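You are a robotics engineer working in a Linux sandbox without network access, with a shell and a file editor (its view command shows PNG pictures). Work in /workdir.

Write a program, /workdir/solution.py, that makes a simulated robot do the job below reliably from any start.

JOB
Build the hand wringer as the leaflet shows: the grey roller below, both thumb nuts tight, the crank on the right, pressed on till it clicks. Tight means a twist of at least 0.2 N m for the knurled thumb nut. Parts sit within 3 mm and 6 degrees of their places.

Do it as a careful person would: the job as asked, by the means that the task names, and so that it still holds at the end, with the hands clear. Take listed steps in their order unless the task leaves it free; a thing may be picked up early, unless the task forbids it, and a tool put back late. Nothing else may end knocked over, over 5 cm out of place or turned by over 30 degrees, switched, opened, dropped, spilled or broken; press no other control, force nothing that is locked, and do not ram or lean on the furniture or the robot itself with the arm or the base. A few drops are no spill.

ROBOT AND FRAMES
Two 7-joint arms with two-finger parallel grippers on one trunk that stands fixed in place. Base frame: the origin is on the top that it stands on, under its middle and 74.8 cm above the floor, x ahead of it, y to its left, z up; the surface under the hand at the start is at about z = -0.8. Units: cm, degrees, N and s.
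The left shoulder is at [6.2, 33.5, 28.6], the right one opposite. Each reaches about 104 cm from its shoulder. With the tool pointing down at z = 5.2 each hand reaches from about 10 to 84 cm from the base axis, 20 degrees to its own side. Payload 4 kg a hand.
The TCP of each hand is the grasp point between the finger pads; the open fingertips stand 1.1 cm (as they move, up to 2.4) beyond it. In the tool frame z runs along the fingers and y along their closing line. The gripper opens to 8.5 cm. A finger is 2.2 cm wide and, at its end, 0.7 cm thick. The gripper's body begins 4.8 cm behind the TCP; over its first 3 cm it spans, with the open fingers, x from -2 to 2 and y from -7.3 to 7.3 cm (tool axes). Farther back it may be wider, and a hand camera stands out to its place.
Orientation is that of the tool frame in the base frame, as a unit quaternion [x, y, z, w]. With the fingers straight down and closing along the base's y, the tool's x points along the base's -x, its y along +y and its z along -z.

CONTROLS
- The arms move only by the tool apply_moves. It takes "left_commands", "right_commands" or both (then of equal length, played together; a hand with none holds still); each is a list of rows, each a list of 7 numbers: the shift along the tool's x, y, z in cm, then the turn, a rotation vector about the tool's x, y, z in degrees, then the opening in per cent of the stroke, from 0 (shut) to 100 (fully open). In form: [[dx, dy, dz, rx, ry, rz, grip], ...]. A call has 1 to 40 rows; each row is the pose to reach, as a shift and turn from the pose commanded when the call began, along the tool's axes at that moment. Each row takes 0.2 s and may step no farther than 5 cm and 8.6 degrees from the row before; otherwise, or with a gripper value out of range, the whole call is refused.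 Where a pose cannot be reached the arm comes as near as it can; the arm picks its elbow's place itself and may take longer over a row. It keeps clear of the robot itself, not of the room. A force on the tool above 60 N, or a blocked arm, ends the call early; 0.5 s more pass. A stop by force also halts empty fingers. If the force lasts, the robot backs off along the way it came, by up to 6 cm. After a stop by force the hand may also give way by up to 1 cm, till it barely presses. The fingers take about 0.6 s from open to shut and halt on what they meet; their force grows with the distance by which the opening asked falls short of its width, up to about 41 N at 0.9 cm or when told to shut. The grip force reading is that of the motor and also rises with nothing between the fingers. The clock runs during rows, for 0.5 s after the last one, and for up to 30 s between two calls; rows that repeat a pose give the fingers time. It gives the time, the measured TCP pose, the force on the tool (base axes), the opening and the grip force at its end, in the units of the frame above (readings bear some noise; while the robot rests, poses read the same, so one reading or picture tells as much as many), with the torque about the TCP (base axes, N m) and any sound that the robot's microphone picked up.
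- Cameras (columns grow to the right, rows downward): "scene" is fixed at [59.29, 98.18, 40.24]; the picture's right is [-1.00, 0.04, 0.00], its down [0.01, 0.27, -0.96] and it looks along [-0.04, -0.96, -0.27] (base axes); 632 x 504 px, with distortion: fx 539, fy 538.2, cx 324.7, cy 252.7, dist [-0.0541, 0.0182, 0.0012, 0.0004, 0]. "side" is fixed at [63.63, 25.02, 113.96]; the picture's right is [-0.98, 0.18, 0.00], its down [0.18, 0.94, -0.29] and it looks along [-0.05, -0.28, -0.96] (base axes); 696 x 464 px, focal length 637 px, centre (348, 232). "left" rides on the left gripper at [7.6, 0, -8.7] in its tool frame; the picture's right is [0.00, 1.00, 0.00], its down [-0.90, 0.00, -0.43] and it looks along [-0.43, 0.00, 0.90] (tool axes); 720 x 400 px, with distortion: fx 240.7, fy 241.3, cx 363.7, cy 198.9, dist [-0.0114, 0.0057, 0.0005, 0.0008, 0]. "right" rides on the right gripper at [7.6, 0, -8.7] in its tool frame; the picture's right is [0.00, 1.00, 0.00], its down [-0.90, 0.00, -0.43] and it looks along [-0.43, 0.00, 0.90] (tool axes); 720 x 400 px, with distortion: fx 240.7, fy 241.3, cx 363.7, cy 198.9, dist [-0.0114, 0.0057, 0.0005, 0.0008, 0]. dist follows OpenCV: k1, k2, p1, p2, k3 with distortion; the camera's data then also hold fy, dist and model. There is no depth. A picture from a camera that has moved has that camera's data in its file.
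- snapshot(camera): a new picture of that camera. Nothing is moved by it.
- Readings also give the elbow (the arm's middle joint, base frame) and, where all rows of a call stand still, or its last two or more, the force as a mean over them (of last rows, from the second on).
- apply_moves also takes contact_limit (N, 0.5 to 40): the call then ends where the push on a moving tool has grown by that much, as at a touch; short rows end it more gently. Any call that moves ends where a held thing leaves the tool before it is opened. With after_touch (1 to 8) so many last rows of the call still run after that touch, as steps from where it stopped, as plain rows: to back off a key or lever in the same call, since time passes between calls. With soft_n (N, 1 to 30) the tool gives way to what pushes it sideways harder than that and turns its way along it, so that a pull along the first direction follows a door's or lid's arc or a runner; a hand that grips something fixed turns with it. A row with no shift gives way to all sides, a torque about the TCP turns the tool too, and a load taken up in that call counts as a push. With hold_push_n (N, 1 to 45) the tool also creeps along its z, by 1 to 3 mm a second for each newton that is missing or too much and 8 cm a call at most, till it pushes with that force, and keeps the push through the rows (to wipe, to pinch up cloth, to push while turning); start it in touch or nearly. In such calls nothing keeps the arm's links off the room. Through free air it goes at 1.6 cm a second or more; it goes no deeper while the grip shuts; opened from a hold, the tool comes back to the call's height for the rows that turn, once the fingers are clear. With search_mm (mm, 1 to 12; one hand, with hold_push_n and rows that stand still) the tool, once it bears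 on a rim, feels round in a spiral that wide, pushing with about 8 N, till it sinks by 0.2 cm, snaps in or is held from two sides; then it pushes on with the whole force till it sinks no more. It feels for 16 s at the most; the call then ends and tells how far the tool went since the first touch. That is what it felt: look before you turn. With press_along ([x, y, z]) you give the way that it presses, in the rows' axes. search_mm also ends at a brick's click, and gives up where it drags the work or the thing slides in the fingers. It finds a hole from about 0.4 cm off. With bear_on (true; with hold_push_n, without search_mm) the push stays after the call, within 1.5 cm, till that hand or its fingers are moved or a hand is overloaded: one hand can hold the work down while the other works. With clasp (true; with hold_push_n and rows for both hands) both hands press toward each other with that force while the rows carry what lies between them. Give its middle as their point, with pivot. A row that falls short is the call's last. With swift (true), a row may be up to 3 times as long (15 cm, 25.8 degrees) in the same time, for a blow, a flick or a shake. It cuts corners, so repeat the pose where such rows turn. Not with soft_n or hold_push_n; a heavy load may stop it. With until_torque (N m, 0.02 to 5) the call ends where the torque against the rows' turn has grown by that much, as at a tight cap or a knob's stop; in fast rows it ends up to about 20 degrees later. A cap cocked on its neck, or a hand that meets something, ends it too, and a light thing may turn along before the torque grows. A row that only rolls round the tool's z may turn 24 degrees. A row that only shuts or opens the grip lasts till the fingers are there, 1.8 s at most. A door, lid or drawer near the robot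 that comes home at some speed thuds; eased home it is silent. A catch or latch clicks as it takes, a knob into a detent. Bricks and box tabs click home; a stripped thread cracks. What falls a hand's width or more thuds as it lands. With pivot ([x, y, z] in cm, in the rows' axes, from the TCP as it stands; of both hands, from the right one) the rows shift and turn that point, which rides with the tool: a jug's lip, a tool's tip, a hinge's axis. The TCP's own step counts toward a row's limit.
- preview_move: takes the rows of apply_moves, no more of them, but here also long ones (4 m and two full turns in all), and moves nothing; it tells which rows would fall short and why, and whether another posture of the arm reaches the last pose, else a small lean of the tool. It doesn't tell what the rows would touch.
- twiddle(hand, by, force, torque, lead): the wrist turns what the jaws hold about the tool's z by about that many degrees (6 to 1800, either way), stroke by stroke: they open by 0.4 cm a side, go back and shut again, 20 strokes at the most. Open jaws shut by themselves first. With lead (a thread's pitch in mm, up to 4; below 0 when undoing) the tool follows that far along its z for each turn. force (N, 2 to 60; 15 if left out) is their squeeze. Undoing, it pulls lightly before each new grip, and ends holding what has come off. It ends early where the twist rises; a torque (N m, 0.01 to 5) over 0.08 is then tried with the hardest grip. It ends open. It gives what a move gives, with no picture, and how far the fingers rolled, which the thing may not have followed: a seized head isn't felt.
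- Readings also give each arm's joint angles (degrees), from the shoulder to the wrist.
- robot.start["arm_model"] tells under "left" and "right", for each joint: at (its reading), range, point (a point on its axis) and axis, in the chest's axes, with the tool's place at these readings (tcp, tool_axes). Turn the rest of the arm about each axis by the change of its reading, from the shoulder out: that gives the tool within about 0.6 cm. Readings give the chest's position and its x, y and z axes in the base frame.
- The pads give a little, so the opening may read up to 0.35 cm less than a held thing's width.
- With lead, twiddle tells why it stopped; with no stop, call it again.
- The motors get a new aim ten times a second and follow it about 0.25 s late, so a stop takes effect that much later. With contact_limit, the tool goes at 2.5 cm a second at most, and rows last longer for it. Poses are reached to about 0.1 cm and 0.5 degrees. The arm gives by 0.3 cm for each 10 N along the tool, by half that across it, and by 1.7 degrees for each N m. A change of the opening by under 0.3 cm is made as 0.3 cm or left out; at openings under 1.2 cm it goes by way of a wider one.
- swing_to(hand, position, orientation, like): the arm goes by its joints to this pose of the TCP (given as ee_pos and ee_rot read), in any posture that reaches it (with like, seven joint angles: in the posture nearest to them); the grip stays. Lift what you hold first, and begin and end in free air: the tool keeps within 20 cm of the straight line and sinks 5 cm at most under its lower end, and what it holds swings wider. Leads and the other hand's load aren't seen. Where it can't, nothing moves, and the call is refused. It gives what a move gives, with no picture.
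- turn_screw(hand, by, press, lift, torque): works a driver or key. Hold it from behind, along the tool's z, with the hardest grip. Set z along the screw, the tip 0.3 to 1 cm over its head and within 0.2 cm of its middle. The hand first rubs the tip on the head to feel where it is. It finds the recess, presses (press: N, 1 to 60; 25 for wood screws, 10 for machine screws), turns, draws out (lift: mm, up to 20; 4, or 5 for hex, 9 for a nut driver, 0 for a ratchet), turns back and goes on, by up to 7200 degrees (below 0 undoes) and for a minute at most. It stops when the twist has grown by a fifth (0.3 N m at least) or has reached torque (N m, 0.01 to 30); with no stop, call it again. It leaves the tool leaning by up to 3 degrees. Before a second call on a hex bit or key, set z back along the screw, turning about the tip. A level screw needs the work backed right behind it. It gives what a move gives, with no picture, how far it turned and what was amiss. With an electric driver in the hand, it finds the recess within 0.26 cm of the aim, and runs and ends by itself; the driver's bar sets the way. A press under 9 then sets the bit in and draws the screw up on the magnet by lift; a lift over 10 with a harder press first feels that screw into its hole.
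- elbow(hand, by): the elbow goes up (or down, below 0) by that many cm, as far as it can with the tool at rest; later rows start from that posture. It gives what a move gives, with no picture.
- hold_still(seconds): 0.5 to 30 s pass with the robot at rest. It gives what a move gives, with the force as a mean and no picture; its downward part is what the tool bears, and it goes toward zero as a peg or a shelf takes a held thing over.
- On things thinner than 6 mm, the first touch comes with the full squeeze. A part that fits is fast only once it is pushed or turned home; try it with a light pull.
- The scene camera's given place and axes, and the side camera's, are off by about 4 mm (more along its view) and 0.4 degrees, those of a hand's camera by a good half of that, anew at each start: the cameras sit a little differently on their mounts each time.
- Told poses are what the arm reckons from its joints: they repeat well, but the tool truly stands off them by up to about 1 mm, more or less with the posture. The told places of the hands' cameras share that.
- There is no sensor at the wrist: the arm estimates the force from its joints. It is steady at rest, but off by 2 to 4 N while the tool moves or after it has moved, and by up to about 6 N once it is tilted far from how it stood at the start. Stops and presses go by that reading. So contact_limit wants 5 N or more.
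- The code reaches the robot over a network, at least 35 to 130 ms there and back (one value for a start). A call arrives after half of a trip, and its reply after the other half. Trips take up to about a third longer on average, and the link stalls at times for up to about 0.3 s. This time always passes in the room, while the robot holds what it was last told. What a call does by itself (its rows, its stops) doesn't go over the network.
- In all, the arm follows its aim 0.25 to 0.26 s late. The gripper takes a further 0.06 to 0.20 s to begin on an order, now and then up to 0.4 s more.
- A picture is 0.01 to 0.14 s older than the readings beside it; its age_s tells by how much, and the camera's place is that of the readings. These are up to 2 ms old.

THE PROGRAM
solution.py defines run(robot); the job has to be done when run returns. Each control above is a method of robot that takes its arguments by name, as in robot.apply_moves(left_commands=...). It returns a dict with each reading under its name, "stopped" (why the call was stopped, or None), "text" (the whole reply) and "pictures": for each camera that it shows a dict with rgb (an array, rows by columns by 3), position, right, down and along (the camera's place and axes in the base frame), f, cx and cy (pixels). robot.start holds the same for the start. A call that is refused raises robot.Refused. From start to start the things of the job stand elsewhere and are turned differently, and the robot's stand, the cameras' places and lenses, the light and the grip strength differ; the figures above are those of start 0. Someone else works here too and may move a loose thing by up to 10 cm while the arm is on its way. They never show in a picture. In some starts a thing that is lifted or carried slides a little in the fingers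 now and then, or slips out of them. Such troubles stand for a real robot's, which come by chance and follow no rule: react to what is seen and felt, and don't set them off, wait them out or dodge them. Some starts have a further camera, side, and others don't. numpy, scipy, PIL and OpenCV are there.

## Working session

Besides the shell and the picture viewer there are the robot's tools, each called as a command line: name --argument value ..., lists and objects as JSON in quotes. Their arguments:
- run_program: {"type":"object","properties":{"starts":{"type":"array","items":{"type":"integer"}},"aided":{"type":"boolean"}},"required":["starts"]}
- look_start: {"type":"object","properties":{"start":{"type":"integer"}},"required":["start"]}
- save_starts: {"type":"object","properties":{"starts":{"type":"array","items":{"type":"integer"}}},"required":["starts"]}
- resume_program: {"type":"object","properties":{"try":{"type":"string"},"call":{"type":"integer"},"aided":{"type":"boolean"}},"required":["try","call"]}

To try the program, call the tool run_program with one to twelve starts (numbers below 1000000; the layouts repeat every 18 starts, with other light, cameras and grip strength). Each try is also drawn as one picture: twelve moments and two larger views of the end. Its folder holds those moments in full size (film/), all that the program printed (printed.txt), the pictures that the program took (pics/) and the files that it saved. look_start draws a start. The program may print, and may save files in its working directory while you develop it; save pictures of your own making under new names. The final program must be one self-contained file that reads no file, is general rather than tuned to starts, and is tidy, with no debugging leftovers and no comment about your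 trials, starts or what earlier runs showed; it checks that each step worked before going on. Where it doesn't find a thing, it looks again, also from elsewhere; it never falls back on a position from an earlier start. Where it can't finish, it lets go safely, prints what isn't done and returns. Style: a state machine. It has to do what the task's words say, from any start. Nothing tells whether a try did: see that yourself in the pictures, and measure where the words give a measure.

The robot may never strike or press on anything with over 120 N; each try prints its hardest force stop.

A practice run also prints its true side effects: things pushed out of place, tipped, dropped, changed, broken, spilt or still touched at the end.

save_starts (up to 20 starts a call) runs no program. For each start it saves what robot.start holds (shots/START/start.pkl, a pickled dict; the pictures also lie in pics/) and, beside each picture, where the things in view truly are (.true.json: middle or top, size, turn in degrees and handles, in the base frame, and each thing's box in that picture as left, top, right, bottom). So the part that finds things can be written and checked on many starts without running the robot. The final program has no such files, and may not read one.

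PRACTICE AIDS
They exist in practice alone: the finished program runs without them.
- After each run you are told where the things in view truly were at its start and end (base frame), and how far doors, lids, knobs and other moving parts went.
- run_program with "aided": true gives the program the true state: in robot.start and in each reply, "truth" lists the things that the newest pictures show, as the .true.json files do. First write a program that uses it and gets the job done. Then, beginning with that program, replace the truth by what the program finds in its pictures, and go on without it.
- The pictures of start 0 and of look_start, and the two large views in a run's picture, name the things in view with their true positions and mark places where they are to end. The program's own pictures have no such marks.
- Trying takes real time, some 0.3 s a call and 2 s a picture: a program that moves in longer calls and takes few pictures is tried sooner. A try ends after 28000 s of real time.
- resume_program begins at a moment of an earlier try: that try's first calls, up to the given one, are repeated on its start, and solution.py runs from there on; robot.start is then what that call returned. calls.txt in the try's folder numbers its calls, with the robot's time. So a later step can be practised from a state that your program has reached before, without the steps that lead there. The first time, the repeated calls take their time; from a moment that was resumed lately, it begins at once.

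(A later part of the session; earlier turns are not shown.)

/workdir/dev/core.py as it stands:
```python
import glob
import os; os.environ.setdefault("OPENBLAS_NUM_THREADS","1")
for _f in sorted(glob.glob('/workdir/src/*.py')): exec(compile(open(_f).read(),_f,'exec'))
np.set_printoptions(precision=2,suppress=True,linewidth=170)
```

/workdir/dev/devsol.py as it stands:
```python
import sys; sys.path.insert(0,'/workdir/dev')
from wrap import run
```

run_program --starts '[234,235,236,238,239,240]'

```text
start 234: the program ran to its end; ended at 920 s after 386 calls; force stops 1, the hardest at 60 N; side effects: none; picture: runs/050_start234/film.png
truly, at the start (base frame, cm): bearing liner middle [77.8, -11.6, 4.6], turned 74.0 degrees; pressure block middle [57.4, -14.6, 3.1], turned -14.0 degrees; wringer spring middle [22.5, 1.0, 1.6], turned -93.0 degrees; bearing liner middle [64.3, -25.2, 4.6], turned 89.0 degrees; pressure block middle [31.1, 19.3, 3.0], turned 50.0 degrees; wringer spring middle [14.5, 9.9, 1.6], turned -19.0 degrees; grey roller middle [70.5, -13.4, 2.5], turned 44.0 degrees; yellow roller middle [38.3, 19.4, 2.5], turned 44.0 degrees; top bar middle [64.8, -37.0, 1.7], turned -133.0 degrees; knurled thumb nut middle [63.3, -0.2, 1.4], turned 41.0 degrees; knurled thumb nut middle [54.4, 1.5, 1.4], turned 152.0 degrees; wringer crank middle [18.5, 16.9, 1.6], turned -123.0 degrees; hand wringer leaflet middle [24.2, -22.3, 12.9], turned 133.0 degrees; wringer frame middle [44.5, -6.1, 8.4], turned 134.0 degrees; wringer board middle [47.3, -3.3, 1.1], turned 134.0 degrees
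truly, at the end (base frame, cm): bearing liner middle [38.0, 0.7, 6.8], turned 135.0 degrees; pressure block middle [38.0, 0.7, 11.6], turned 135.0 degrees; wringer spring middle [51.4, -12.7, 13.3], turned -30.0 degrees; bearing liner middle [51.3, -12.8, 6.8], turned -45.0 degrees; pressure block middle [51.3, -12.8, 11.6], turned -45.0 degrees; wringer spring middle [38.0, 0.7, 13.4], turned -131.0 degrees; grey roller middle [44.7, -6.1, 4.5], turned -135.0 degrees; yellow roller middle [43.9, -5.4, 8.5], turned -135.0 degrees; top bar middle [44.6, -6.1, 15.8], turned -46.0 degrees; knurled thumb nut middle [49.9, -14.2, 16.2], turned -114.0 degrees; knurled thumb nut middle [39.3, 2.1, 16.2], turned 127.0 degrees; wringer crank middle [34.8, 3.8, 5.9], turned 34.0 degrees; hand wringer leaflet middle [24.2, -22.3, 12.9], turned 133.0 degrees
crank: there is no clear way for the left arm
crank: there is no clear way for the left arm
crank: there is no clear way for the left arm
crank: there is no clear way for the left arm
The wringer is built.

start 235: the program ran to its end; ended at 1008 s after 406 calls; force stops 0; side effects: none; picture: runs/050_start235/film.png
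truly, at the start (base frame, cm): bearing liner middle [91.2, 8.2, 0.8], turned 63.0 degrees; pressure block middle [54.9, 27.7, 3.1], turned -19.0 degrees; wringer spring middle [14.7, 11.6, 1.7], turned -163.0 degrees; bearing liner middle [70.9, 10.3, 4.7], turned 175.0 degrees; pressure block middle [14.1, 16.4, 3.1], turned -43.0 degrees; wringer spring middle [26.2, 9.7, 1.7], turned -67.0 degrees; grey roller middle [72.6, 17.8, 2.6], turned 79.0 degrees; yellow roller middle [27.5, 26.8, 2.6], turned 79.0 degrees; top bar middle [69.7, -2.0, 1.8], turned 169.0 degrees; knurled thumb nut middle [53.7, 22.6, 1.4], turned 79.0 degrees; knurled thumb nut middle [46.1, 27.0, 1.4], turned 69.0 degrees; wringer crank middle [12.1, 5.3, 1.7], turned 12.0 degrees; hand wringer leaflet middle [45.9, -16.1, 12.9], turned 167.0 degrees; wringer frame middle [46.9, 9.2, 8.4], turned 169.0 degrees; wringer board middle [47.7, 13.1, 1.2], turned 169.0 degrees
truly, at the end (base frame, cm): bearing liner middle [37.8, 11.0, 6.9], turned -12.0 degrees; pressure block middle [56.4, 7.2, 11.6], turned -12.0 degrees; wringer spring middle [37.7, 11.0, 13.4], turned 167.0 degrees; bearing liner middle [56.4, 7.2, 6.9], turned -12.0 degrees; pressure block middle [37.8, 11.0, 11.6], turned -12.0 degrees; wringer spring middle [56.4, 7.3, 13.4], turned -127.0 degrees; grey roller middle [47.2, 9.1, 4.5], turned 78.0 degrees; yellow roller middle [46.2, 9.3, 8.5], turned 78.0 degrees; top bar middle [47.1, 9.1, 15.8], turned 168.0 degrees; knurled thumb nut middle [38.1, 12.9, 16.2], turned 102.0 degrees; knurled thumb nut middle [56.0, 5.3, 16.2], turned -10.0 degrees; wringer crank middle [33.5, 11.9, 5.9], turned -102.0 degrees; hand wringer leaflet middle [45.9, -16.1, 12.9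], turned 167.0 degrees
crank: there is no clear way for the right arm
The wringer is built.

start 236: the program ran to its end; ended at 941 s after 382 calls; force stops 0; side effects: none; picture: runs/050_start236/film.png
truly, at the start (base frame, cm): bearing liner middle [48.9, -25.8, 4.1], turned 158.0 degrees; pressure block middle [32.5, -27.5, 2.5], turned 129.0 degrees; wringer spring middle [71.5, 23.8, 1.1], turned -21.0 degrees; bearing liner middle [56.7, -18.8, 4.1], turned -30.0 degrees; pressure block middle [67.3, 5.5, 2.5], turned -39.0 degrees; wringer spring middle [56.5, 14.6, 1.1], turned -158.0 degrees; grey roller middle [39.7, -27.4, 2.0], turned -47.0 degrees; yellow roller middle [73.5, 3.9, 2.0], turned -47.0 degrees; top bar middle [18.2, -26.9, 0.9], turned 142.0 degrees; knurled thumb nut middle [54.7, -14.9, 0.9], turned -47.0 degrees; knurled thumb nut middle [61.3, -5.4, 0.9], turned -78.0 degrees; wringer crank middle [74.6, 16.8, 1.1], turned 21.0 degrees; wringer frame middle [47.8, -1.5, 7.8], turned 43.0 degrees; wringer board middle [50.5, -4.4, 0.6], turned 43.0 degrees; hand wringer leaflet middle [27.9, 17.5, 12.4], turned 47.0 degrees
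truly, at the end (base frame, cm): bearing liner middle [40.9, -8.0, 6.3], turned -137.0 degrees; pressure block middle [40.8, -8.1, 11.1], turned 43.0 degrees; wringer spring middle [54.8, 4.7, 12.8], turned -97.0 degrees; bearing liner middle [54.8, 4.9, 6.3], turned -137.0 degrees; pressure block middle [54.8, 4.8, 11.1], turned -137.0 degrees; wringer spring middle [40.8, -8.0, 12.8], turned 50.0 degrees; grey roller middle [48.0, -1.5, 4.0], turned 133.0 degrees; yellow roller middle [48.5, -0.9, 8.0], turned -47.0 degrees; top bar middle [47.8, -1.6, 15.2], turned -137.0 degrees; knurled thumb nut middle [39.5, -6.6, 15.7], turned 54.0 degrees; knurled thumb nut middle [56.1, 3.5, 15.7], turned 100.0 degrees; wringer crank middle [58.0, 7.9, 5.3], turned -50.0 degrees; hand wringer leaflet middle [27.9, 17.5, 12.4], turned 47.0 degrees
The wringer is built.

start 238: the program ran to its end; ended at 894 s after 388 calls; force stops 0; side effects: none; picture: runs/050_start238/film.png
truly, at the start (base frame, cm): bearing liner middle [81.9, -23.4, 0.7], turned 40.0 degrees; pressure block middle [62.5, -3.6, 2.9], turned -11.0 degrees; wringer spring middle [36.9, 15.1, 1.5], turned -11.0 degrees; bearing liner middle [56.7, 9.0, 4.5], turned -178.0 degrees; pressure block middle [29.7, 19.4, 2.9], turned -1.0 degrees; wringer spring middle [16.3, 20.6, 1.5], turned 1.0 degrees; grey roller middle [71.5, -3.5, 2.4], turned 52.0 degrees; yellow roller middle [35.0, 24.5, 2.4], turned 52.0 degrees; top bar middle [69.3, -24.8, 1.6], turned 134.0 degrees; knurled thumb nut middle [61.9, 7.5, 1.3], turned 173.0 degrees; knurled thumb nut middle [50.0, 11.6, 1.3], turned 52.0 degrees; wringer crank middle [18.0, 12.3, 1.5], turned -71.0 degrees; hand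 wringer leaflet middle [36.8, -24.6, 12.8], turned 144.0 degrees; wringer frame middle [44.6, 0.1, 8.3], turned 142.0 degrees; wringer board middle [47.1, 3.3, 1.0], turned 142.0 degrees
truly, at the end (base frame, cm): bearing liner middle [37.2, 5.9, 6.7], turned 142.0 degrees; pressure block middle [52.3, -5.7, 11.5], turned -38.0 degrees; wringer spring middle [52.3, -5.6, 13.2], turned 169.0 degrees; bearing liner middle [52.3, -5.7, 6.7], turned -38.0 degrees; pressure block middle [37.2, 5.9, 11.5], turned 142.0 degrees; wringer spring middle [37.3, 6.0, 13.2], turned -29.0 degrees; grey roller middle [44.8, 0.1, 4.4], turned -128.0 degrees; yellow roller middle [44.0, 0.7, 8.4], turned -128.0 degrees; top bar middle [44.8, 0.2, 15.7], turned -38.0 degrees; knurled thumb nut middle [51.1, -7.2, 16.1], turned -118.0 degrees; knurled thumb nut middle [38.4, 7.4, 16.1], turned 31.0 degrees; wringer crank middle [33.8, 8.7, 5.8], turned 54.0 degrees; hand wringer leaflet middle [36.8, -24.6, 12.8], turned 144.0 degrees
truly, parts that move: jar sealer head slides from 0 (shut) to 36 (open) mm: 0.2 at the start, 0.2 to 0.2 on the way, 0.2 at the end
crank: there is no clear way for the left arm
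crank: there is no clear way for the left arm
crank: there is no clear way for the left arm
crank: there is no clear way for the left arm
The wringer is built.

start 239: the program ran to its end; ended at 883 s after 380 calls; force stops 0; side effects: none; picture: runs/050_start239/film.png
truly, at the start (base frame, cm): bearing liner middle [67.2, 1.1, 4.0], turned 87.0 degrees; pressure block middle [60.7, -10.6, 2.5], turned 38.0 degrees; wringer spring middle [28.8, 11.2, 1.0], turned -90.0 degrees; bearing liner middle [69.3, -14.8, 4.0], turned -137.0 degrees; pressure block middle [27.8, -0.7, 2.4], turned 151.0 degrees; wringer spring middle [15.6, 11.4, 1.0], turned -177.0 degrees; grey roller middle [71.9, -8.9, 1.9], turned 55.0 degrees; yellow roller middle [34.0, 17.2, 1.9], turned 55.0 degrees; top bar middle [67.2, -34.5, 1.1], turned -127.0 degrees; knurled thumb nut middle [61.7, 3.2, 0.8], turned -46.0 degrees; knurled thumb nut middle [52.1, 5.6, 0.8], turned 79.0 degrees; wringer crank middle [16.7, 2.2, 1.0], turned -75.0 degrees; hand wringer leaflet middle [34.4, -30.4, 12.3], turned 142.0 degrees; wringer frame middle [44.9, -6.7, 7.8], turned 145.0 degrees; wringer board middle [47.2, -3.4, 0.5], turned 145.0 degrees
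truly, at the end (base frame, cm): bearing liner middle [37.2, -1.1, 6.2], turned 145.0 degrees; pressure block middle [52.8, -12.0, 11.0], turned 145.0 degrees; wringer spring middle [52.8, -11.9, 12.7], turned 43.0 degrees; bearing liner middle [52.8, -12.0, 6.2], turned -35.0 degrees; pressure block middle [37.2, -1.2, 11.0], turned 145.0 degrees; wringer spring middle [37.2, -1.2, 12.7], turned -73.0 degrees; grey roller middle [45.0, -6.5, 3.9], turned -125.0 degrees; yellow roller middle [44.0, -6.0, 7.9], turned -125.0 degrees; top bar middle [45.0, -6.5, 15.2], turned -35.0 degrees; knurled thumb nut middle [51.7, -13.6, 15.6], turned -98.0 degrees; knurled thumb nut middle [38.3, 0.4, 15.6], turned -179.0 degrees; wringer crank middle [33.4, 1.5, 5.3], turned 55.0 degrees; hand wringer leaflet middle [34.4, -30.4, 12.3], turned 142.0 degrees
crank: there is no clear way for the left arm
crank: there is no clear way for the left arm
crank: there is no clear way for the left arm
crank: there is no clear way for the left arm
The wringer is built.

start 240: the program ran to its end; ended at 1242 s after 577 calls; force stops 0; side effects: none; picture: runs/050_start240/film.png
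truly, at the start (base frame, cm): bearing liner middle [77.9, -27.0, 0.9], turned 41.0 degrees; pressure block middle [49.0, 9.2, 2.6], turned 50.0 degrees; wringer spring middle [24.2, 9.1, 1.2], turned 144.0 degrees; bearing liner middle [82.1, -22.0, 0.9], turned 48.0 degrees; pressure block middle [20.5, 21.8, 2.6], turned -122.0 degrees; wringer spring middle [24.8, 3.5, 1.2], turned 153.0 degrees; grey roller middle [69.5, -5.6, 2.1], turned 52.0 degrees; yellow roller middle [33.0, 22.5, 2.1], turned 52.0 degrees; top bar middle [62.3, -30.5, 1.3], turned 16.0 degrees; knurled thumb nut middle [59.8, 12.0, 0.5], turned -37.0 degrees; knurled thumb nut middle [48.2, 15.6, 1.0], turned 172.0 degrees; wringer crank middle [15.8, 16.0, 1.2], turned 69.0 degrees; hand wringer leaflet middle [25.1, -23.5, 12.5], turned 144.0 degrees; wringer frame middle [42.6, -1.9, 7.9], turned 142.0 degrees; wringer board middle [45.1, 1.2, 0.7], turned 142.0 degrees
truly, at the end (base frame, cm): bearing liner middle [50.2, -7.7, 6.4], turned -38.0 degrees; pressure block middle [50.2, -7.6, 11.2], turned 142.0 degrees; wringer spring middle [35.2, 3.9, 13.0], turned 144.0 degrees; bearing liner middle [35.3, 4.0, 6.4], turned -38.0 degrees; pressure block middle [35.2, 4.0, 11.2], turned 142.0 degrees; wringer spring middle [50.3, -7.5, 12.9], turned 152.0 degrees; grey roller middle [42.8, -1.8, 4.1], turned -128.0 degrees; yellow roller middle [41.9, -1.2, 8.1], turned 52.0 degrees; top bar middle [42.8, -1.9, 15.4], turned 142.0 degrees; knurled thumb nut middle [36.5, 5.5, 15.8], turned 122.0 degrees; knurled thumb nut middle [49.1, -9.2, 15.8], turned -179.0 degrees; wringer crank middle [31.7, 6.9, 5.5], turned -130.0 degrees; hand wringer leaflet middle [25.1, -23.5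, 12.5], turned 144.0 degrees
right liner: the frame is not where it stood
right liner: the frame is not where it stood
right liner: the frame is not where it stood
The wringer is built.
```

```bash
cd /workdir; ls runs/050_start234; head -c 1500 runs/050_start234/calls.txt; echo; grep -n -i "force\|stop" runs/050_start234/calls.txt | grep -v contact_limit | cut -c1-260 | head -20
```

```text
calls.txt
film
film.png
pics
printed.txt
solution.py
1 7.3 s apply_moves
2 9.6 s apply_moves
3 9.6 s snapshot
4 11.0 s apply_moves
5 11.1 s snapshot
6 12.7 s apply_moves
7 12.8 s snapshot
8 17.3 s apply_moves
9 17.4 s snapshot
10 21.6 s apply_moves
11 23.9 s apply_moves
12 23.9 s snapshot
13 27.1 s apply_moves
14 27.2 s snapshot
15 31.0 s apply_moves
16 31.1 s snapshot
17 35.0 s apply_moves
18 35.0 s snapshot
19 68.1 s apply_moves
20 68.2 s snapshot
21 76.1 s apply_moves
22 76.1 s snapshot
23 81.8 s apply_moves
24 81.8 s snapshot
25 85.5 s apply_moves
26 86.7 s apply_moves
27 88.1 s apply_moves
28 92.8 s apply_moves
29 92.8 s snapshot
30 95.0 s apply_moves
31 95.1 s snapshot
32 104.0 s apply_moves
33 104.9 s apply_moves
34 106.3 s apply_moves
35 106.4 s snapshot
36 109.6 s apply_moves
37 109.6 s snapshot
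38 116.2 s apply_moves
39 116.3 s snapshot
40 122.2 s apply_moves
41 122.2 s snapshot
42 125.7 s apply_moves
43 126.9 s apply_moves
44 128.3 s apply_moves
45 131.2 s apply_moves
46 131.3 s snapshot
47 133.6 s apply_moves
48 133.6 s snapshot
49 142.2 s apply_moves
50 143.2 s apply_moves
51 144.5 s apply_moves
52 144.7 s snapshot
53 148.7 s apply_moves
54 148.8 s snapshot
55 155.4 s apply_moves
56 155.5 s snapshot
57 162.7 s apply_moves
58 162.8 s snapshot
59 166.3 s apply_moves
60 168.0 s apply_moves
61 169.5 s apply_moves
62 176.1 s apply_moves
63 176.1 s snapshot
64 178.1 s apply_moves
65 178.1 s snapshot
66 186.1 s apply_moves
67 187.1 s apply_moves
68 188.6 s apply_moves
69 188.7 s snapshot
70 194.3 s apply_moves
71 197.1 s 
```

View /workdir/runs/050_start234/film.png

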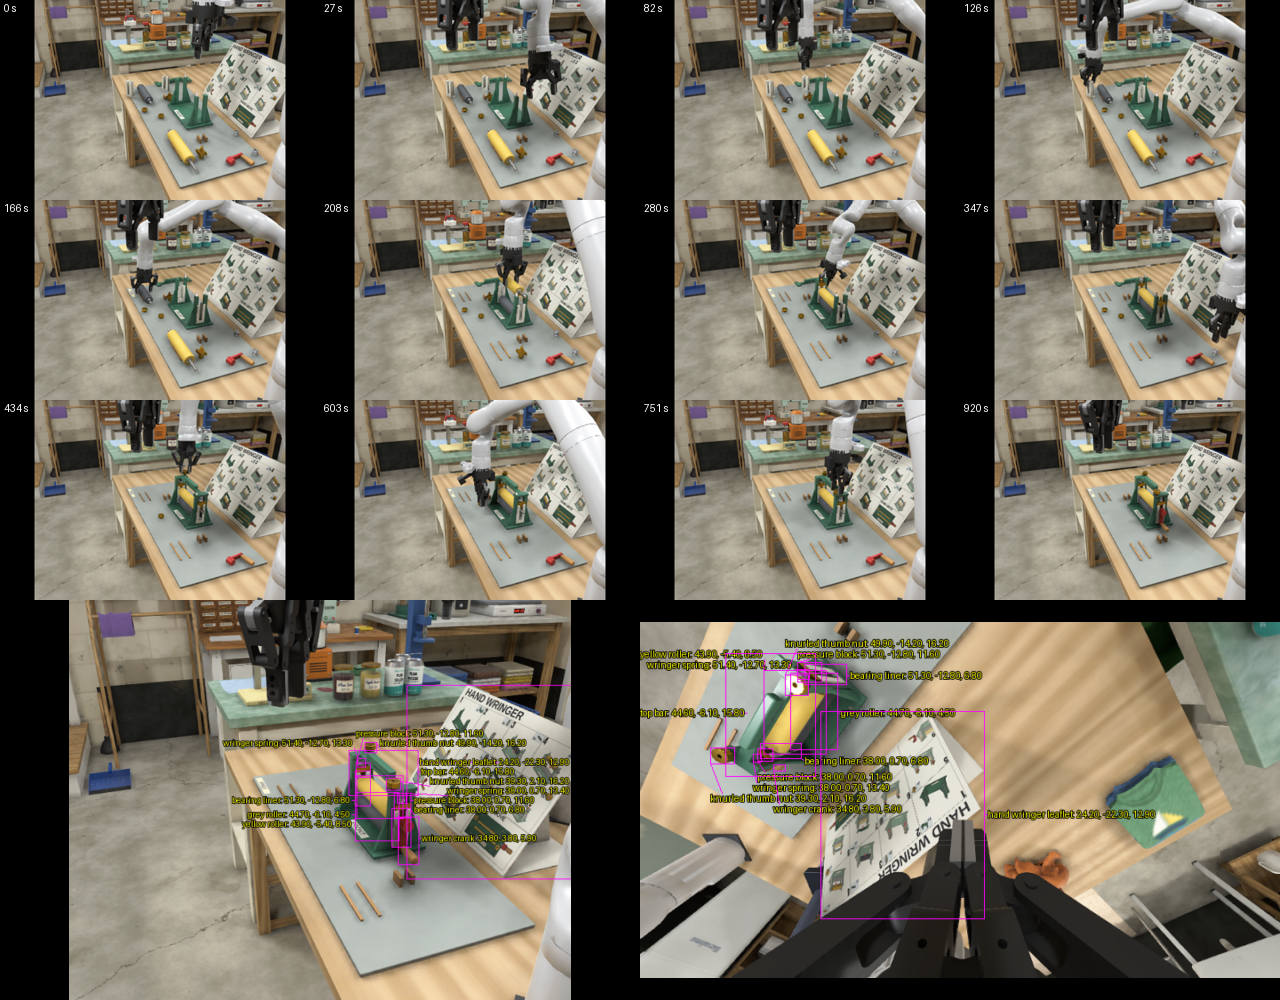

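```bash
cd /workdir; cp dev/devsol.py solution.py; cat dev/cfg.json; cat dev/wrap.py; cat dev/ov.py | head -40; cat dev/sh_.sh
```

```text
{"save":["choose","recover","inspect","replan","turn_down","drag"]}
"""dev wrapper: logs states, fits, calls; saves overlays and resumable state"""
import sys,os,pickle,time,traceback,json,glob
sys.path.insert(0,'/workdir/dev')
import core
from core import *
from data import draw,NAMES
CFG=json.load(open('/workdir/dev/cfg.json'))
DROPPED=set()
class Proxy:
    def __init__(s,r,n=0): s._r=r;s.start=r.start;s.Refused=r.Refused;s.n=n;s.truth=r.start.get('truth');s.t=0
    def __getattr__(s,name):
        f=getattr(s._r,name)
        def g(**k):
            s.n+=1;r=f(**k);s.truth=r.get('truth') or s.truth;s.t=r.get('time',s.t)
            if name!='snapshot':
                h=k.get('hand') or ('left' if 'left_commands' in k else 'right');t=r['text']
                extra=[l for l in t.split('\n') if not l.startswith(('left_','right_','chest','time','left joints','right joints'))]
                if r['stopped'] or name!='apply_moves' or len(k)>1 or extra or CFG.get('all'):
                    print(f"      #{s.n} {name} {h} {({a:b for a,b in k.items() if 'comm' not in a and a not in('hand','position','orientation','like')})} F{r[h+'_force']} M{r[h+'_torque']} o{r[h+'_opening']} p{r[h+'_ee_pos']}",' | '.join(extra)[:400])
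                if name in('twiddle','elbow'): print('      joints',r[h+'_joint angles'],r[h+'_ee_rot'])
                if name=='swing_to': print('      like',np.round(k['like']),'got',r[h+'_joint angles'])
            return r
        return g
def tr(P,thing):
    n={v:k for k,v in NAMES.items()};n['frame']='wringer frame'
    c=[t for t in (P.truth or []) if t['name']==n.get(thing.kind)]
    if not c: return ''
    t=min(c,key=lambda t:np.linalg.norm(thing.middle-t['centre']))
    return f" err{thing.middle-t['centre']} tilt{lean(thing.pose):.0f}/{t['tilt']} yaw{(np.degrees(np.arctan2(thing.pose[1,0],thing.pose[0,0]))-t['yaw']+45)%90-45:.1f}"
def run(robot):
    out=sys.stdout;sys.stdout=open('log.txt','w',buffering=1)
    try: run2(robot)
    except Exception: traceback.print_exc(file=sys.stdout)
    finally: sys.stdout=out
    print(''.join(l for l in open('log.txt') if l[0] not in ' =')[-1500:])
def run2(robot):
    P=Proxy(robot);depth=[0];os.makedirs('ov',exist_ok=True);pend={}
    def spy(name):
        f=getattr(core,name)
        def g(*a,**k):
            depth[0]+=1
            try: t=f(*a,**k)
            finally: depth[0]-=1
            if depth[0]==0 and t.kind not in('holder','leaflet','board') and (name!='identify' or t.score>.45):
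                views=a[1] if name=='search' else a[2];d=''
                if name=='fit':
                    ax=a[5] if len(a)>5 else shift(*t.middle);D=inverse(ax)@t.pose@inverse(a[1])@ax;d=f' d{D[:3,3]}{np.degrees(rotation_vector(D)).round(1)}'
                print(f'    {name} {t.kind} {t.score:.2f}{d}{tr(P,t)}'+(f' at{t.middle.round(1)} lean{lean(t.pose):.0f}' if name=='identify' else ''))
                if name=='search' and k.get('slack')==1: name2='held'
                else: name2=name
                if len(views)==1: pend.setdefault(P.n,[views[0],[]])[1].append((t.kind,t.pose,t.score,name2))
            return t
        setattr(core,name,g)
    for n in('fit','search','identify'): spy(n)
    if 'arm_model' not in robot.start or robot.start['time']>0:
        d=pickle.load(open(CFG['resume'],'rb'));now=robot.start;P.start=d['start'];B=Builder(P);P.n=d['n']
        B.arms.reading=d['reading'];B.arms.asked,B.arms.corrections,B.arms.gains=d['arms'];B.scene.__dict__.update(d['scene']);B.__dict__.update(d['b']);state=getattr(B,d['state']);N={s.name:s for s in SEATS};B.seat=N[B.seat.name];B.scene.fitted={N[s.name]:p for s,p in B.scene.fitted.items()}
        pass
    else: B=Builder(P);state=B.find_frame
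    def flush():
        for n,(v,ts) in pend.items():
            w=copy.copy(v);w.image=None;w._paints={};w._edges={};w.raw=cv2.imencode('.png',v.raw)[1];w.clear=cv2.imencode('.png',v.clear)[1]
            pickle.dump((w,B.arms.gains[v.camera],ts,[(t.kind,t.pose) for t in B.scene.things()],P.truth),open(f'ov/{n:03d}.pkl','wb'))
        pend.clear()
    if CFG.get('exp'):
        import importlib;importlib.import_module(CFG['exp']).go(B,P);flush();return
    def logged(f):
        def g():
            nm=f.__name__
            if nm=='approach':
                T=B.transfer;print(f'== {B.seat.name}: {T.hand} cost {T.cost:.1f} fitting {T.fitting} lean {180-lean(T.start@T.grasp.tool):.0f}>{180-lean(T.goal@T.grasp.tool):.0f} w{T.grasp.pinch.width}')
            print(f'  [{P.n}] {nm} t={P.t:.0f} cpu={time.process_time():.0f}',np.array(B.scene.misfit(B.seat,B.arms.tool(B.transfer.hand)@B.in_hand)) if B.in_hand is not None and B.transfer.fitting and nm not in('lift','carry_over') else '',flush=True)
            st={k:v for k,v in P.start.items()}
            if nm in('spin','tighten','centre'):
                h=B.transfer.hand;print('      p',B.arms.tool(h)[:3,3],'F',B.arms.force(h),'j7',B.arms.joints(h)[[0,6]],'ecc',carry(inverse(B.arms.tool(h)),B.transfer.thing.middle),'misfit',np.array(B.scene.misfit(B.seat,B.transfer.thing.pose)),[(t['centre'],t['yaw']) for t in P.truth or() if 'frame' in t['name'] or 'nut' in t['name'] and np.linalg.norm(B.transfer.thing.middle-t['centre'])<5])
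            if nm in CFG['save']:
                pickle.dump(dict(start=st,n=P.n,reading={k:v for k,v in B.arms.reading.items() if k!='pictures'},arms=(B.arms.asked,B.arms.corrections,B.arms.gains),scene=B.scene.__dict__,b={k:v for k,v in B.__dict__.items() if k not in('arms','scene','planner','scout','first_views') and not callable(v)},state=nm),open(f'st{P.n:03d}_{nm}.pkl','wb'))
            if nm==CFG.get('at','choose') and len(B.scene.fitted)>=CFG.get('stop',99): return None
            if nm=='choose' and CFG.get('flip') and 'flip' not in DROPPED and all(t.score>=SURE for t in B.scene.loose):
                DROPPED.add('flip')
                for t in [t for t in B.scene.loose if t.kind=='liner' and lean(t.pose)>45][:1]: t.pose=t.pose@shift(z=8.2)@turn('x',180);print('    flipped')
            if nm=='insert' and B.attempts==0 and CFG.get('perturb'):
                a=np.random.uniform(0,7);d=CFG['perturb']*np.roll([np.cos(a),np.sin(a),0],B.seat.kind=='crank');print('    perturb',d);B.in_hand=shift(*(B.scene.frame.pose[:3,:3]@d@B.arms.tool(B.transfer.hand)[:3,:3]))@B.in_hand
            if nm=='carry_over' and B.seat.kind in CFG.get('drop',()) and B.seat.name not in DROPPED and B.transfer.fitting:
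                DROPPED.add(B.seat.name);h=B.transfer.hand;play=B.arms.play
                def cut(hand,tools,*a,**k):
                    B.arms.play=play;n=max(1,int(len(tools)*np.random.uniform(*CFG.get('share',(.1,.9)))));play(hand,tools[:n]);play(hand,[B.arms.tool(h)],B.arms.opening(h)+1.2);play(hand,[B.arms.tool(h)],0);print('    dropped at',carry(inverse(B.scene.frame.pose),B.arms.tool(h)[:3,3]));return 'dropped'
                B.arms.play=cut
            try: nxt=f()
            finally: flush()
            return nxt
        g.__name__=f.__name__
        return g
    for nm in [n for n in vars(Builder) if not n.startswith('_') and callable(getattr(B,n)) and n!='run']: setattr(B,nm,logged(getattr(B,nm)))
    B.find_frame=getattr(B,state.__name__)
    try: B.run()
    except Exception: traceback.print_exc(file=sys.stdout)
"""ov.py RUN_start n n n ... [-s scale] [-c radius] : overlay of logged fits"""
from data import *
import sys
def loadov(run,n):
    v,g,ts,things,truth=pickle.load(open(glob.glob(f'/workdir/runs/{run}')[0]+f'/ov/{n:03d}.pkl','rb'))
    v.raw=cv2.imdecode(v.raw,1);v.clear=cv2.imdecode(v.clear,0);v.balance(g);return v,ts,[Thing(*t) for t in things],truth
if __name__=='__main__':
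    import argparse
    p=argparse.ArgumentParser();p.add_argument('run');p.add_argument('n',type=int,nargs='+');p.add_argument('-s',type=float,default=2);p.add_argument('-c',type=int,default=110);p.add_argument('-k',type=int,default=3);p.add_argument('-r',action='store_true');a=p.parse_args()
    ims=[]
    for n in a.n:
        v,ts,things,_=loadov(a.run,n);b={}
        for k,P,sc,nm in ts:
            if k not in b or sc>b[k][0]+.03: b[k]=(sc,Thing(k,P))
        T=[x[1] for x in b.values()];im=draw(v,[] if a.r else T,a.s,(T[0].middle,a.c) if a.c else None,T+[t for t in things if t.kind not in b or t.kind!='frame']).copy()
        cv2.putText(im,str(n),(3,16),0,.55,(0,255,255),2);ims.append(im)
    grid_img(ims,min(a.k,len(ims)))
sh_ () 
{ 
    awk -v a="$2" -v b="$3" '/^  \[[0-9]+\]/{n=substr($1,2)+0} n>=a&&n<=b' runs/$1/log.txt | sed "s/stopped in row/STOP/; s/ (.* hand): the force on the tool changed.*//; s/'press_along.*\]}//; s/apply_moves//" | cut -c1-190
}
sh_ "$@"
```

run_program --starts '[234,240]' --aided true

```text
start 234: the program ran to its end; ended at 960 s after 405 calls; force stops 0; side effects: none; picture: runs/051_start234/film.png
truly, at the start (base frame, cm): bearing liner middle [77.8, -11.6, 4.6], turned 74.0 degrees; pressure block middle [57.4, -14.6, 3.1], turned -14.0 degrees; wringer spring middle [22.5, 1.0, 1.6], turned -93.0 degrees; bearing liner middle [64.3, -25.2, 4.6], turned 89.0 degrees; pressure block middle [31.1, 19.3, 3.0], turned 50.0 degrees; wringer spring middle [14.5, 9.9, 1.6], turned -19.0 degrees; grey roller middle [70.5, -13.4, 2.5], turned 44.0 degrees; yellow roller middle [38.3, 19.4, 2.5], turned 44.0 degrees; top bar middle [64.8, -37.0, 1.7], turned -133.0 degrees; knurled thumb nut middle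 [63.3, -0.2, 1.4], turned 41.0 degrees; knurled thumb nut middle [54.4, 1.5, 1.4], turned 152.0 degrees; wringer crank middle [18.5, 16.9, 1.6], turned -123.0 degrees; hand wringer leaflet middle [24.2, -22.3, 12.9], turned 133.0 degrees; wringer frame middle [44.5, -6.1, 8.4], turned 134.0 degrees; wringer board middle [47.3, -3.3, 1.1], turned 134.0 degrees
truly, at the end (base frame, cm): bearing liner middle [37.9, 0.8, 6.8], turned 134.0 degrees; pressure block middle [38.0, 0.7, 11.6], turned 134.0 degrees; wringer spring middle [51.3, -12.9, 13.4], turned 144.0 degrees; bearing liner middle [51.2, -12.9, 6.8], turned 134.0 degrees; pressure block middle [51.3, -12.8, 11.6], turned -46.0 degrees; wringer spring middle [38.1, 0.8, 13.3], turned -35.0 degrees; grey roller middle [44.6, -6.0, 4.5], turned -136.0 degrees; yellow roller middle [43.9, -5.4, 8.5], turned -136.0 degrees; top bar middle [44.7, -6.0, 15.8], turned -46.0 degrees; knurled thumb nut middle [49.8, -14.2, 16.2], turned 37.0 degrees; knurled thumb nut middle [39.3, 2.1, 16.2], turned 148.0 degrees; wringer crank middle [34.8, 3.9, 5.9], turned 34.0 degrees; hand wringer leaflet middle [24.2, -22.3, 12.9], turned 133.0 degrees
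crank: there is no clear way for the left arm
crank: there is no clear way for the left arm
crank: there is no clear way for the left arm
crank: there is no clear way for the left arm
The wringer is built.

start 240: the program ran to its end; ended at 1047 s after 427 calls; force stops 0; side effects: none; picture: runs/051_start240/film.png
truly, at the start (base frame, cm): bearing liner middle [77.9, -27.0, 0.9], turned 41.0 degrees; pressure block middle [49.0, 9.2, 2.6], turned 50.0 degrees; wringer spring middle [24.2, 9.1, 1.2], turned 144.0 degrees; bearing liner middle [82.1, -22.0, 0.9], turned 48.0 degrees; pressure block middle [20.5, 21.8, 2.6], turned -122.0 degrees; wringer spring middle [24.8, 3.5, 1.2], turned 153.0 degrees; grey roller middle [69.5, -5.6, 2.1], turned 52.0 degrees; yellow roller middle [33.0, 22.5, 2.1], turned 52.0 degrees; top bar middle [62.3, -30.5, 1.3], turned 16.0 degrees; knurled thumb nut middle [59.8, 12.0, 0.5], turned -37.0 degrees; knurled thumb nut middle [48.2, 15.6, 1.0], turned 172.0 degrees; wringer crank middle [15.8, 16.0, 1.2], turned 69.0 degrees; hand wringer leaflet middle [25.1, -23.5, 12.5], turned 144.0 degrees; wringer frame middle [42.6, -1.9, 7.9], turned 142.0 degrees; wringer board middle [45.1, 1.2, 0.7], turned 142.0 degrees
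truly, at the end (base frame, cm): bearing liner middle [50.3, -7.8, 6.4], turned -38.0 degrees; pressure block middle [50.3, -7.7, 11.2], turned 142.0 degrees; wringer spring middle [35.4, 4.0, 12.9], turned -23.0 degrees; bearing liner middle [35.2, 3.9, 6.4], turned -38.0 degrees; pressure block middle [35.3, 3.9, 11.2], turned 142.0 degrees; wringer spring middle [50.3, -7.7, 12.9], turned -114.0 degrees; grey roller middle [42.8, -1.9, 4.1], turned -128.0 degrees; yellow roller middle [42.0, -1.4, 8.1], turned 52.0 degrees; top bar middle [42.7, -1.9, 15.4], turned 142.0 degrees; knurled thumb nut middle [36.4, 5.5, 15.8], turned -14.0 degrees; knurled thumb nut middle [49.0, -9.3, 15.8], turned 171.0 degrees; wringer crank middle [31.8, 6.6, 5.5], turned 52.0 degrees; hand wringer leaflet middle [25.1, -23.5, 12.5], turned 144.0 degrees
truly, parts that move: jar sealer head slides from 0 (shut) to 36 (open) mm: 0.2 at the start, 0.2 to 0.2 on the way, 0.2 at the end
left liner: the fingers did not close on it as expected
right liner: the frame is not where it stood
right liner: it touched something over its seat
right thumb nut: the left arm fell short by 10.5 cm: stopped in row 1 (left hand): the held thing left the tool; the commanded pose is now the measured one
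crank: there is no clear way for the left arm
The wringer is built.
```

```bash
cd /workdir; grep -n "frame is not\|touched" runs/051_start240/log.txt; grep -n -B32 -A40 "frame is not" runs/051_start240/log.txt | sed "s/stopped in row/STOP/; s/ (.* hand): the force on the tool changed.*//; s/'press_along.*\]}//; s/apply_moves//" | cut -c1-190
```

```text
101:right liner: the frame is not where it stood
111:right liner: it touched something over its seat
69-  [57] check_slot t=171 cpu=61 
70-    fit liner 0.79 d[0.   0.   0.12][-0.  -0.1 -0.2] err[0.06 0.   0.09] tilt0/0 yaw0.3
71-    fit liner 0.61 d[-0.    0.   -0.06][-0.  -0.3 -0.3] err[ 0.05  0.01 -0.09] tilt180/0 yaw0.2
72-  [62] next_step t=185 cpu=62 
73-  [62] choose t=185 cpu=62 
74-== right liner: right cost 13.8 fitting False lean 15>15 w2.3
75-  [62] approach t=185 cpu=68 
76-    search liner 0.91 err[ 0.03 -0.02  0.08] tilt90/90 yaw0.3
77-  [64] grip t=198 cpu=69 
78-      #65  right {'contact_limit': 8.0} F[-0.8, 0.0, -0.5] M[0.03, 0.23, -0.01] o4.32 p[79.72, -19.91, 2.54] 
79-  [66] lift t=203 cpu=69 
80-  [67] carry_over t=205 cpu=69 
81-    search liner 0.89 err[ 0.05 -0.    0.13] tilt89/90 yaw-0.3
82-    search liner 0.89 err[ 0.05 -0.    0.15] tilt89/90 yaw-0.3
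83-  [69] set_down t=209 cpu=69 
84-      #70  right {'contact_limit': 5} F[2.2, 0.5, 1.5] M[-0.13, 0.57, 0.02] o2.27 p[56.84, -23.77, 3.55] STOP 8
85-    search liner 0.77 err[ 0.03 -0.04 -0.  ] tilt90/90 yaw-0.4
86-  [73] choose t=214 cpu=69 
87-== right liner: left cost 5.6 fitting True lean 30>60 w2.3
88-  [73] approach t=214 cpu=69 
89-    search liner 0.88 err[-0.08 -0.17  0.03] tilt91/90 yaw-0.5
90-  [76] grip t=222 cpu=69 
91-      #77  left {'contact_limit': 8.0} F[-2.0, 2.5, 1.1] M[-0.14, -0.09, 0.17] o4.29 p[57.6, -17.2, 3.14] 
92-  [78] lift t=228 cpu=69 
93-  [79] carry_over t=229 cpu=69 
94-    search liner 0.48 err[-0.12  0.03 -0.16] tilt1/1 yaw-0.5
95-    search liner 0.49 err[-0.12  0.02 -0.53] tilt1/1 yaw-0.5
96-    fit frame 0.32 d[-0.14  0.07 -0.1 ][ 0.  -0.  -0.1] err[-0.22 -0.04 -0.06] tilt0/0 yaw0.4
97-    search frame 0.39 err[0.29 0.56 0.02] tilt1/0 yaw-3.7
98-    search frame 0.35 err[-0.15  0.09  0.01] tilt0/0 yaw-0.2
99-    search frame 0.53 err[ 0.02  0.25 -0.09] tilt0/0 yaw1.1
100-    search frame 0.24 err[ 19.99 -27.47  -0.11] tilt0/0 yaw-35.9
101:right liner: the frame is not where it stood
102-  [83] recover t=235 cpu=71 [15.72  0.46  0.64]
103-  [84] replan t=238 cpu=71 [15.72  0.46  0.64]
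104-  [84] carry_over t=238 cpu=71 
105-    search liner 0.49 err[-0.09  0.13 -0.09] tilt1/1 yaw-0.1
106-    search liner 0.52 err[-0.11  0.1  -0.05] tilt2/1 yaw-0.1
107-    fit frame 0.27 d[ 0.01  0.08 -0.  ][ 0.  0. -0.] err[0.01 0.27 0.04] tilt0/0 yaw1.1
108-    search frame 0.45 err[0.27 0.5  0.01] tilt0/0 yaw-3.4
109-  [86] align t=240 cpu=72 [15.44  0.77  4.33]
110-      #87  left {'contact_limit': 8.0} F[-5.3, 1.6, 3.0] M[0.36, -0.39, 0.74] o2.27 p[36.65, 5.77, 23.47] STOP 2
111-right liner: it touched something over its seat
112-  [87] recover t=242 cpu=72 [13.36  0.07  0.46]
113-  [88] replan t=243 cpu=72 [14.94  0.07  0.35]
114-  [88] carry_over t=243 cpu=72 
115-    search liner 0.56 err[-0.01  0.16 -0.11] tilt1/1 yaw-0.5
116-    search liner 0.58 err[-0.05  0.11 -0.07] tilt3/1 yaw-0.5
117-    fit frame 0.39 d[-0.08 -0.1  -0.08][ 0.  -0.1  0.4] err[ 0.2   0.47 -0.04] tilt0/0 yaw-3.0
118-    search frame 0.57 err[-0.24  0.    0.04] tilt1/0 yaw0.5
119-  [90] align t=244 cpu=72 [15.45  1.39  4.05]
120-      #91  left {'contact_limit': 8.0} F[-3.6, 1.9, 3.2] M[0.5, -0.37, 0.58] o2.27 p[35.69, 4.81, 22.41] 
121-    search liner 0.55 err[-0.13 -0.01 -0.06] tilt1/1 yaw-0.2
122-    search liner 0.55 err[-0.13 -0.   -0.06] tilt2/1 yaw-0.3
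123-    fit frame 0.58 d[ 0.03 -0.17 -0.06][ 0.1 -0.1 -0. ] err[-0.23 -0.08 -0.02] tilt0/0 yaw0.5
124-    search frame 0.59 err[-0.2  -0.03  0.03] tilt0/0 yaw0.3
125-  [92] insert t=247 cpu=72 [12.44  0.18  1.06]
126-      #93  left {'contact_limit': 8.0} F[-2.7, 0.7, 2.0] M[0.26, -0.13, 0.43] o2.27 p[35.72, 4.93, 10.06] STOP 39
127-  [93] release t=256 cpu=72 [0.07 0.08 0.37]
128-    search liner 0.50 err[-0.18  0.01 -0.12] tilt0/0 yaw0.5
129-    search liner 0.52 err[-0.19  0.05 -0.15] tilt2/0 yaw-0.5
130-  [96] choose t=258 cpu=72 
131-  [96] check_slot t=258 cpu=72 
132-    fit liner 0.81 d[ 0.14 -0.01  0.16][-0.1 -0.1 -0.4] err[-0.02 -0.01  0.06] tilt0/0 yaw-0.9
133-    fit liner 0.63 d[ 0.14 -0.01  0.  ][ 0.1 -0.1 -0.6] err[-0.02 -0.01 -0.1 ] tilt180/0 yaw-1.1
134-  [101] next_step t=271 cpu=73 
135-  [101] choose t=271 cpu=73 
136-== grey roller: right cost 5.6 fitting True lean 15>19 w4.0
137-  [101] approach t=271 cpu=73 
138-    search grey roller 0.81 err[ 0.02 -0.03  0.1 ] tilt0/90 yaw0.4
139-  [103] grip t=278 cpu=73 
140-      #104  right {'contact_limit': 8.0} F[-0.6, 0.4, 0.6] M[0.12, 0.08, -0.04] o6.05 p[70.83, -6.63, 3.48] 
141-  [105] lift t=284 cpu=73 
```

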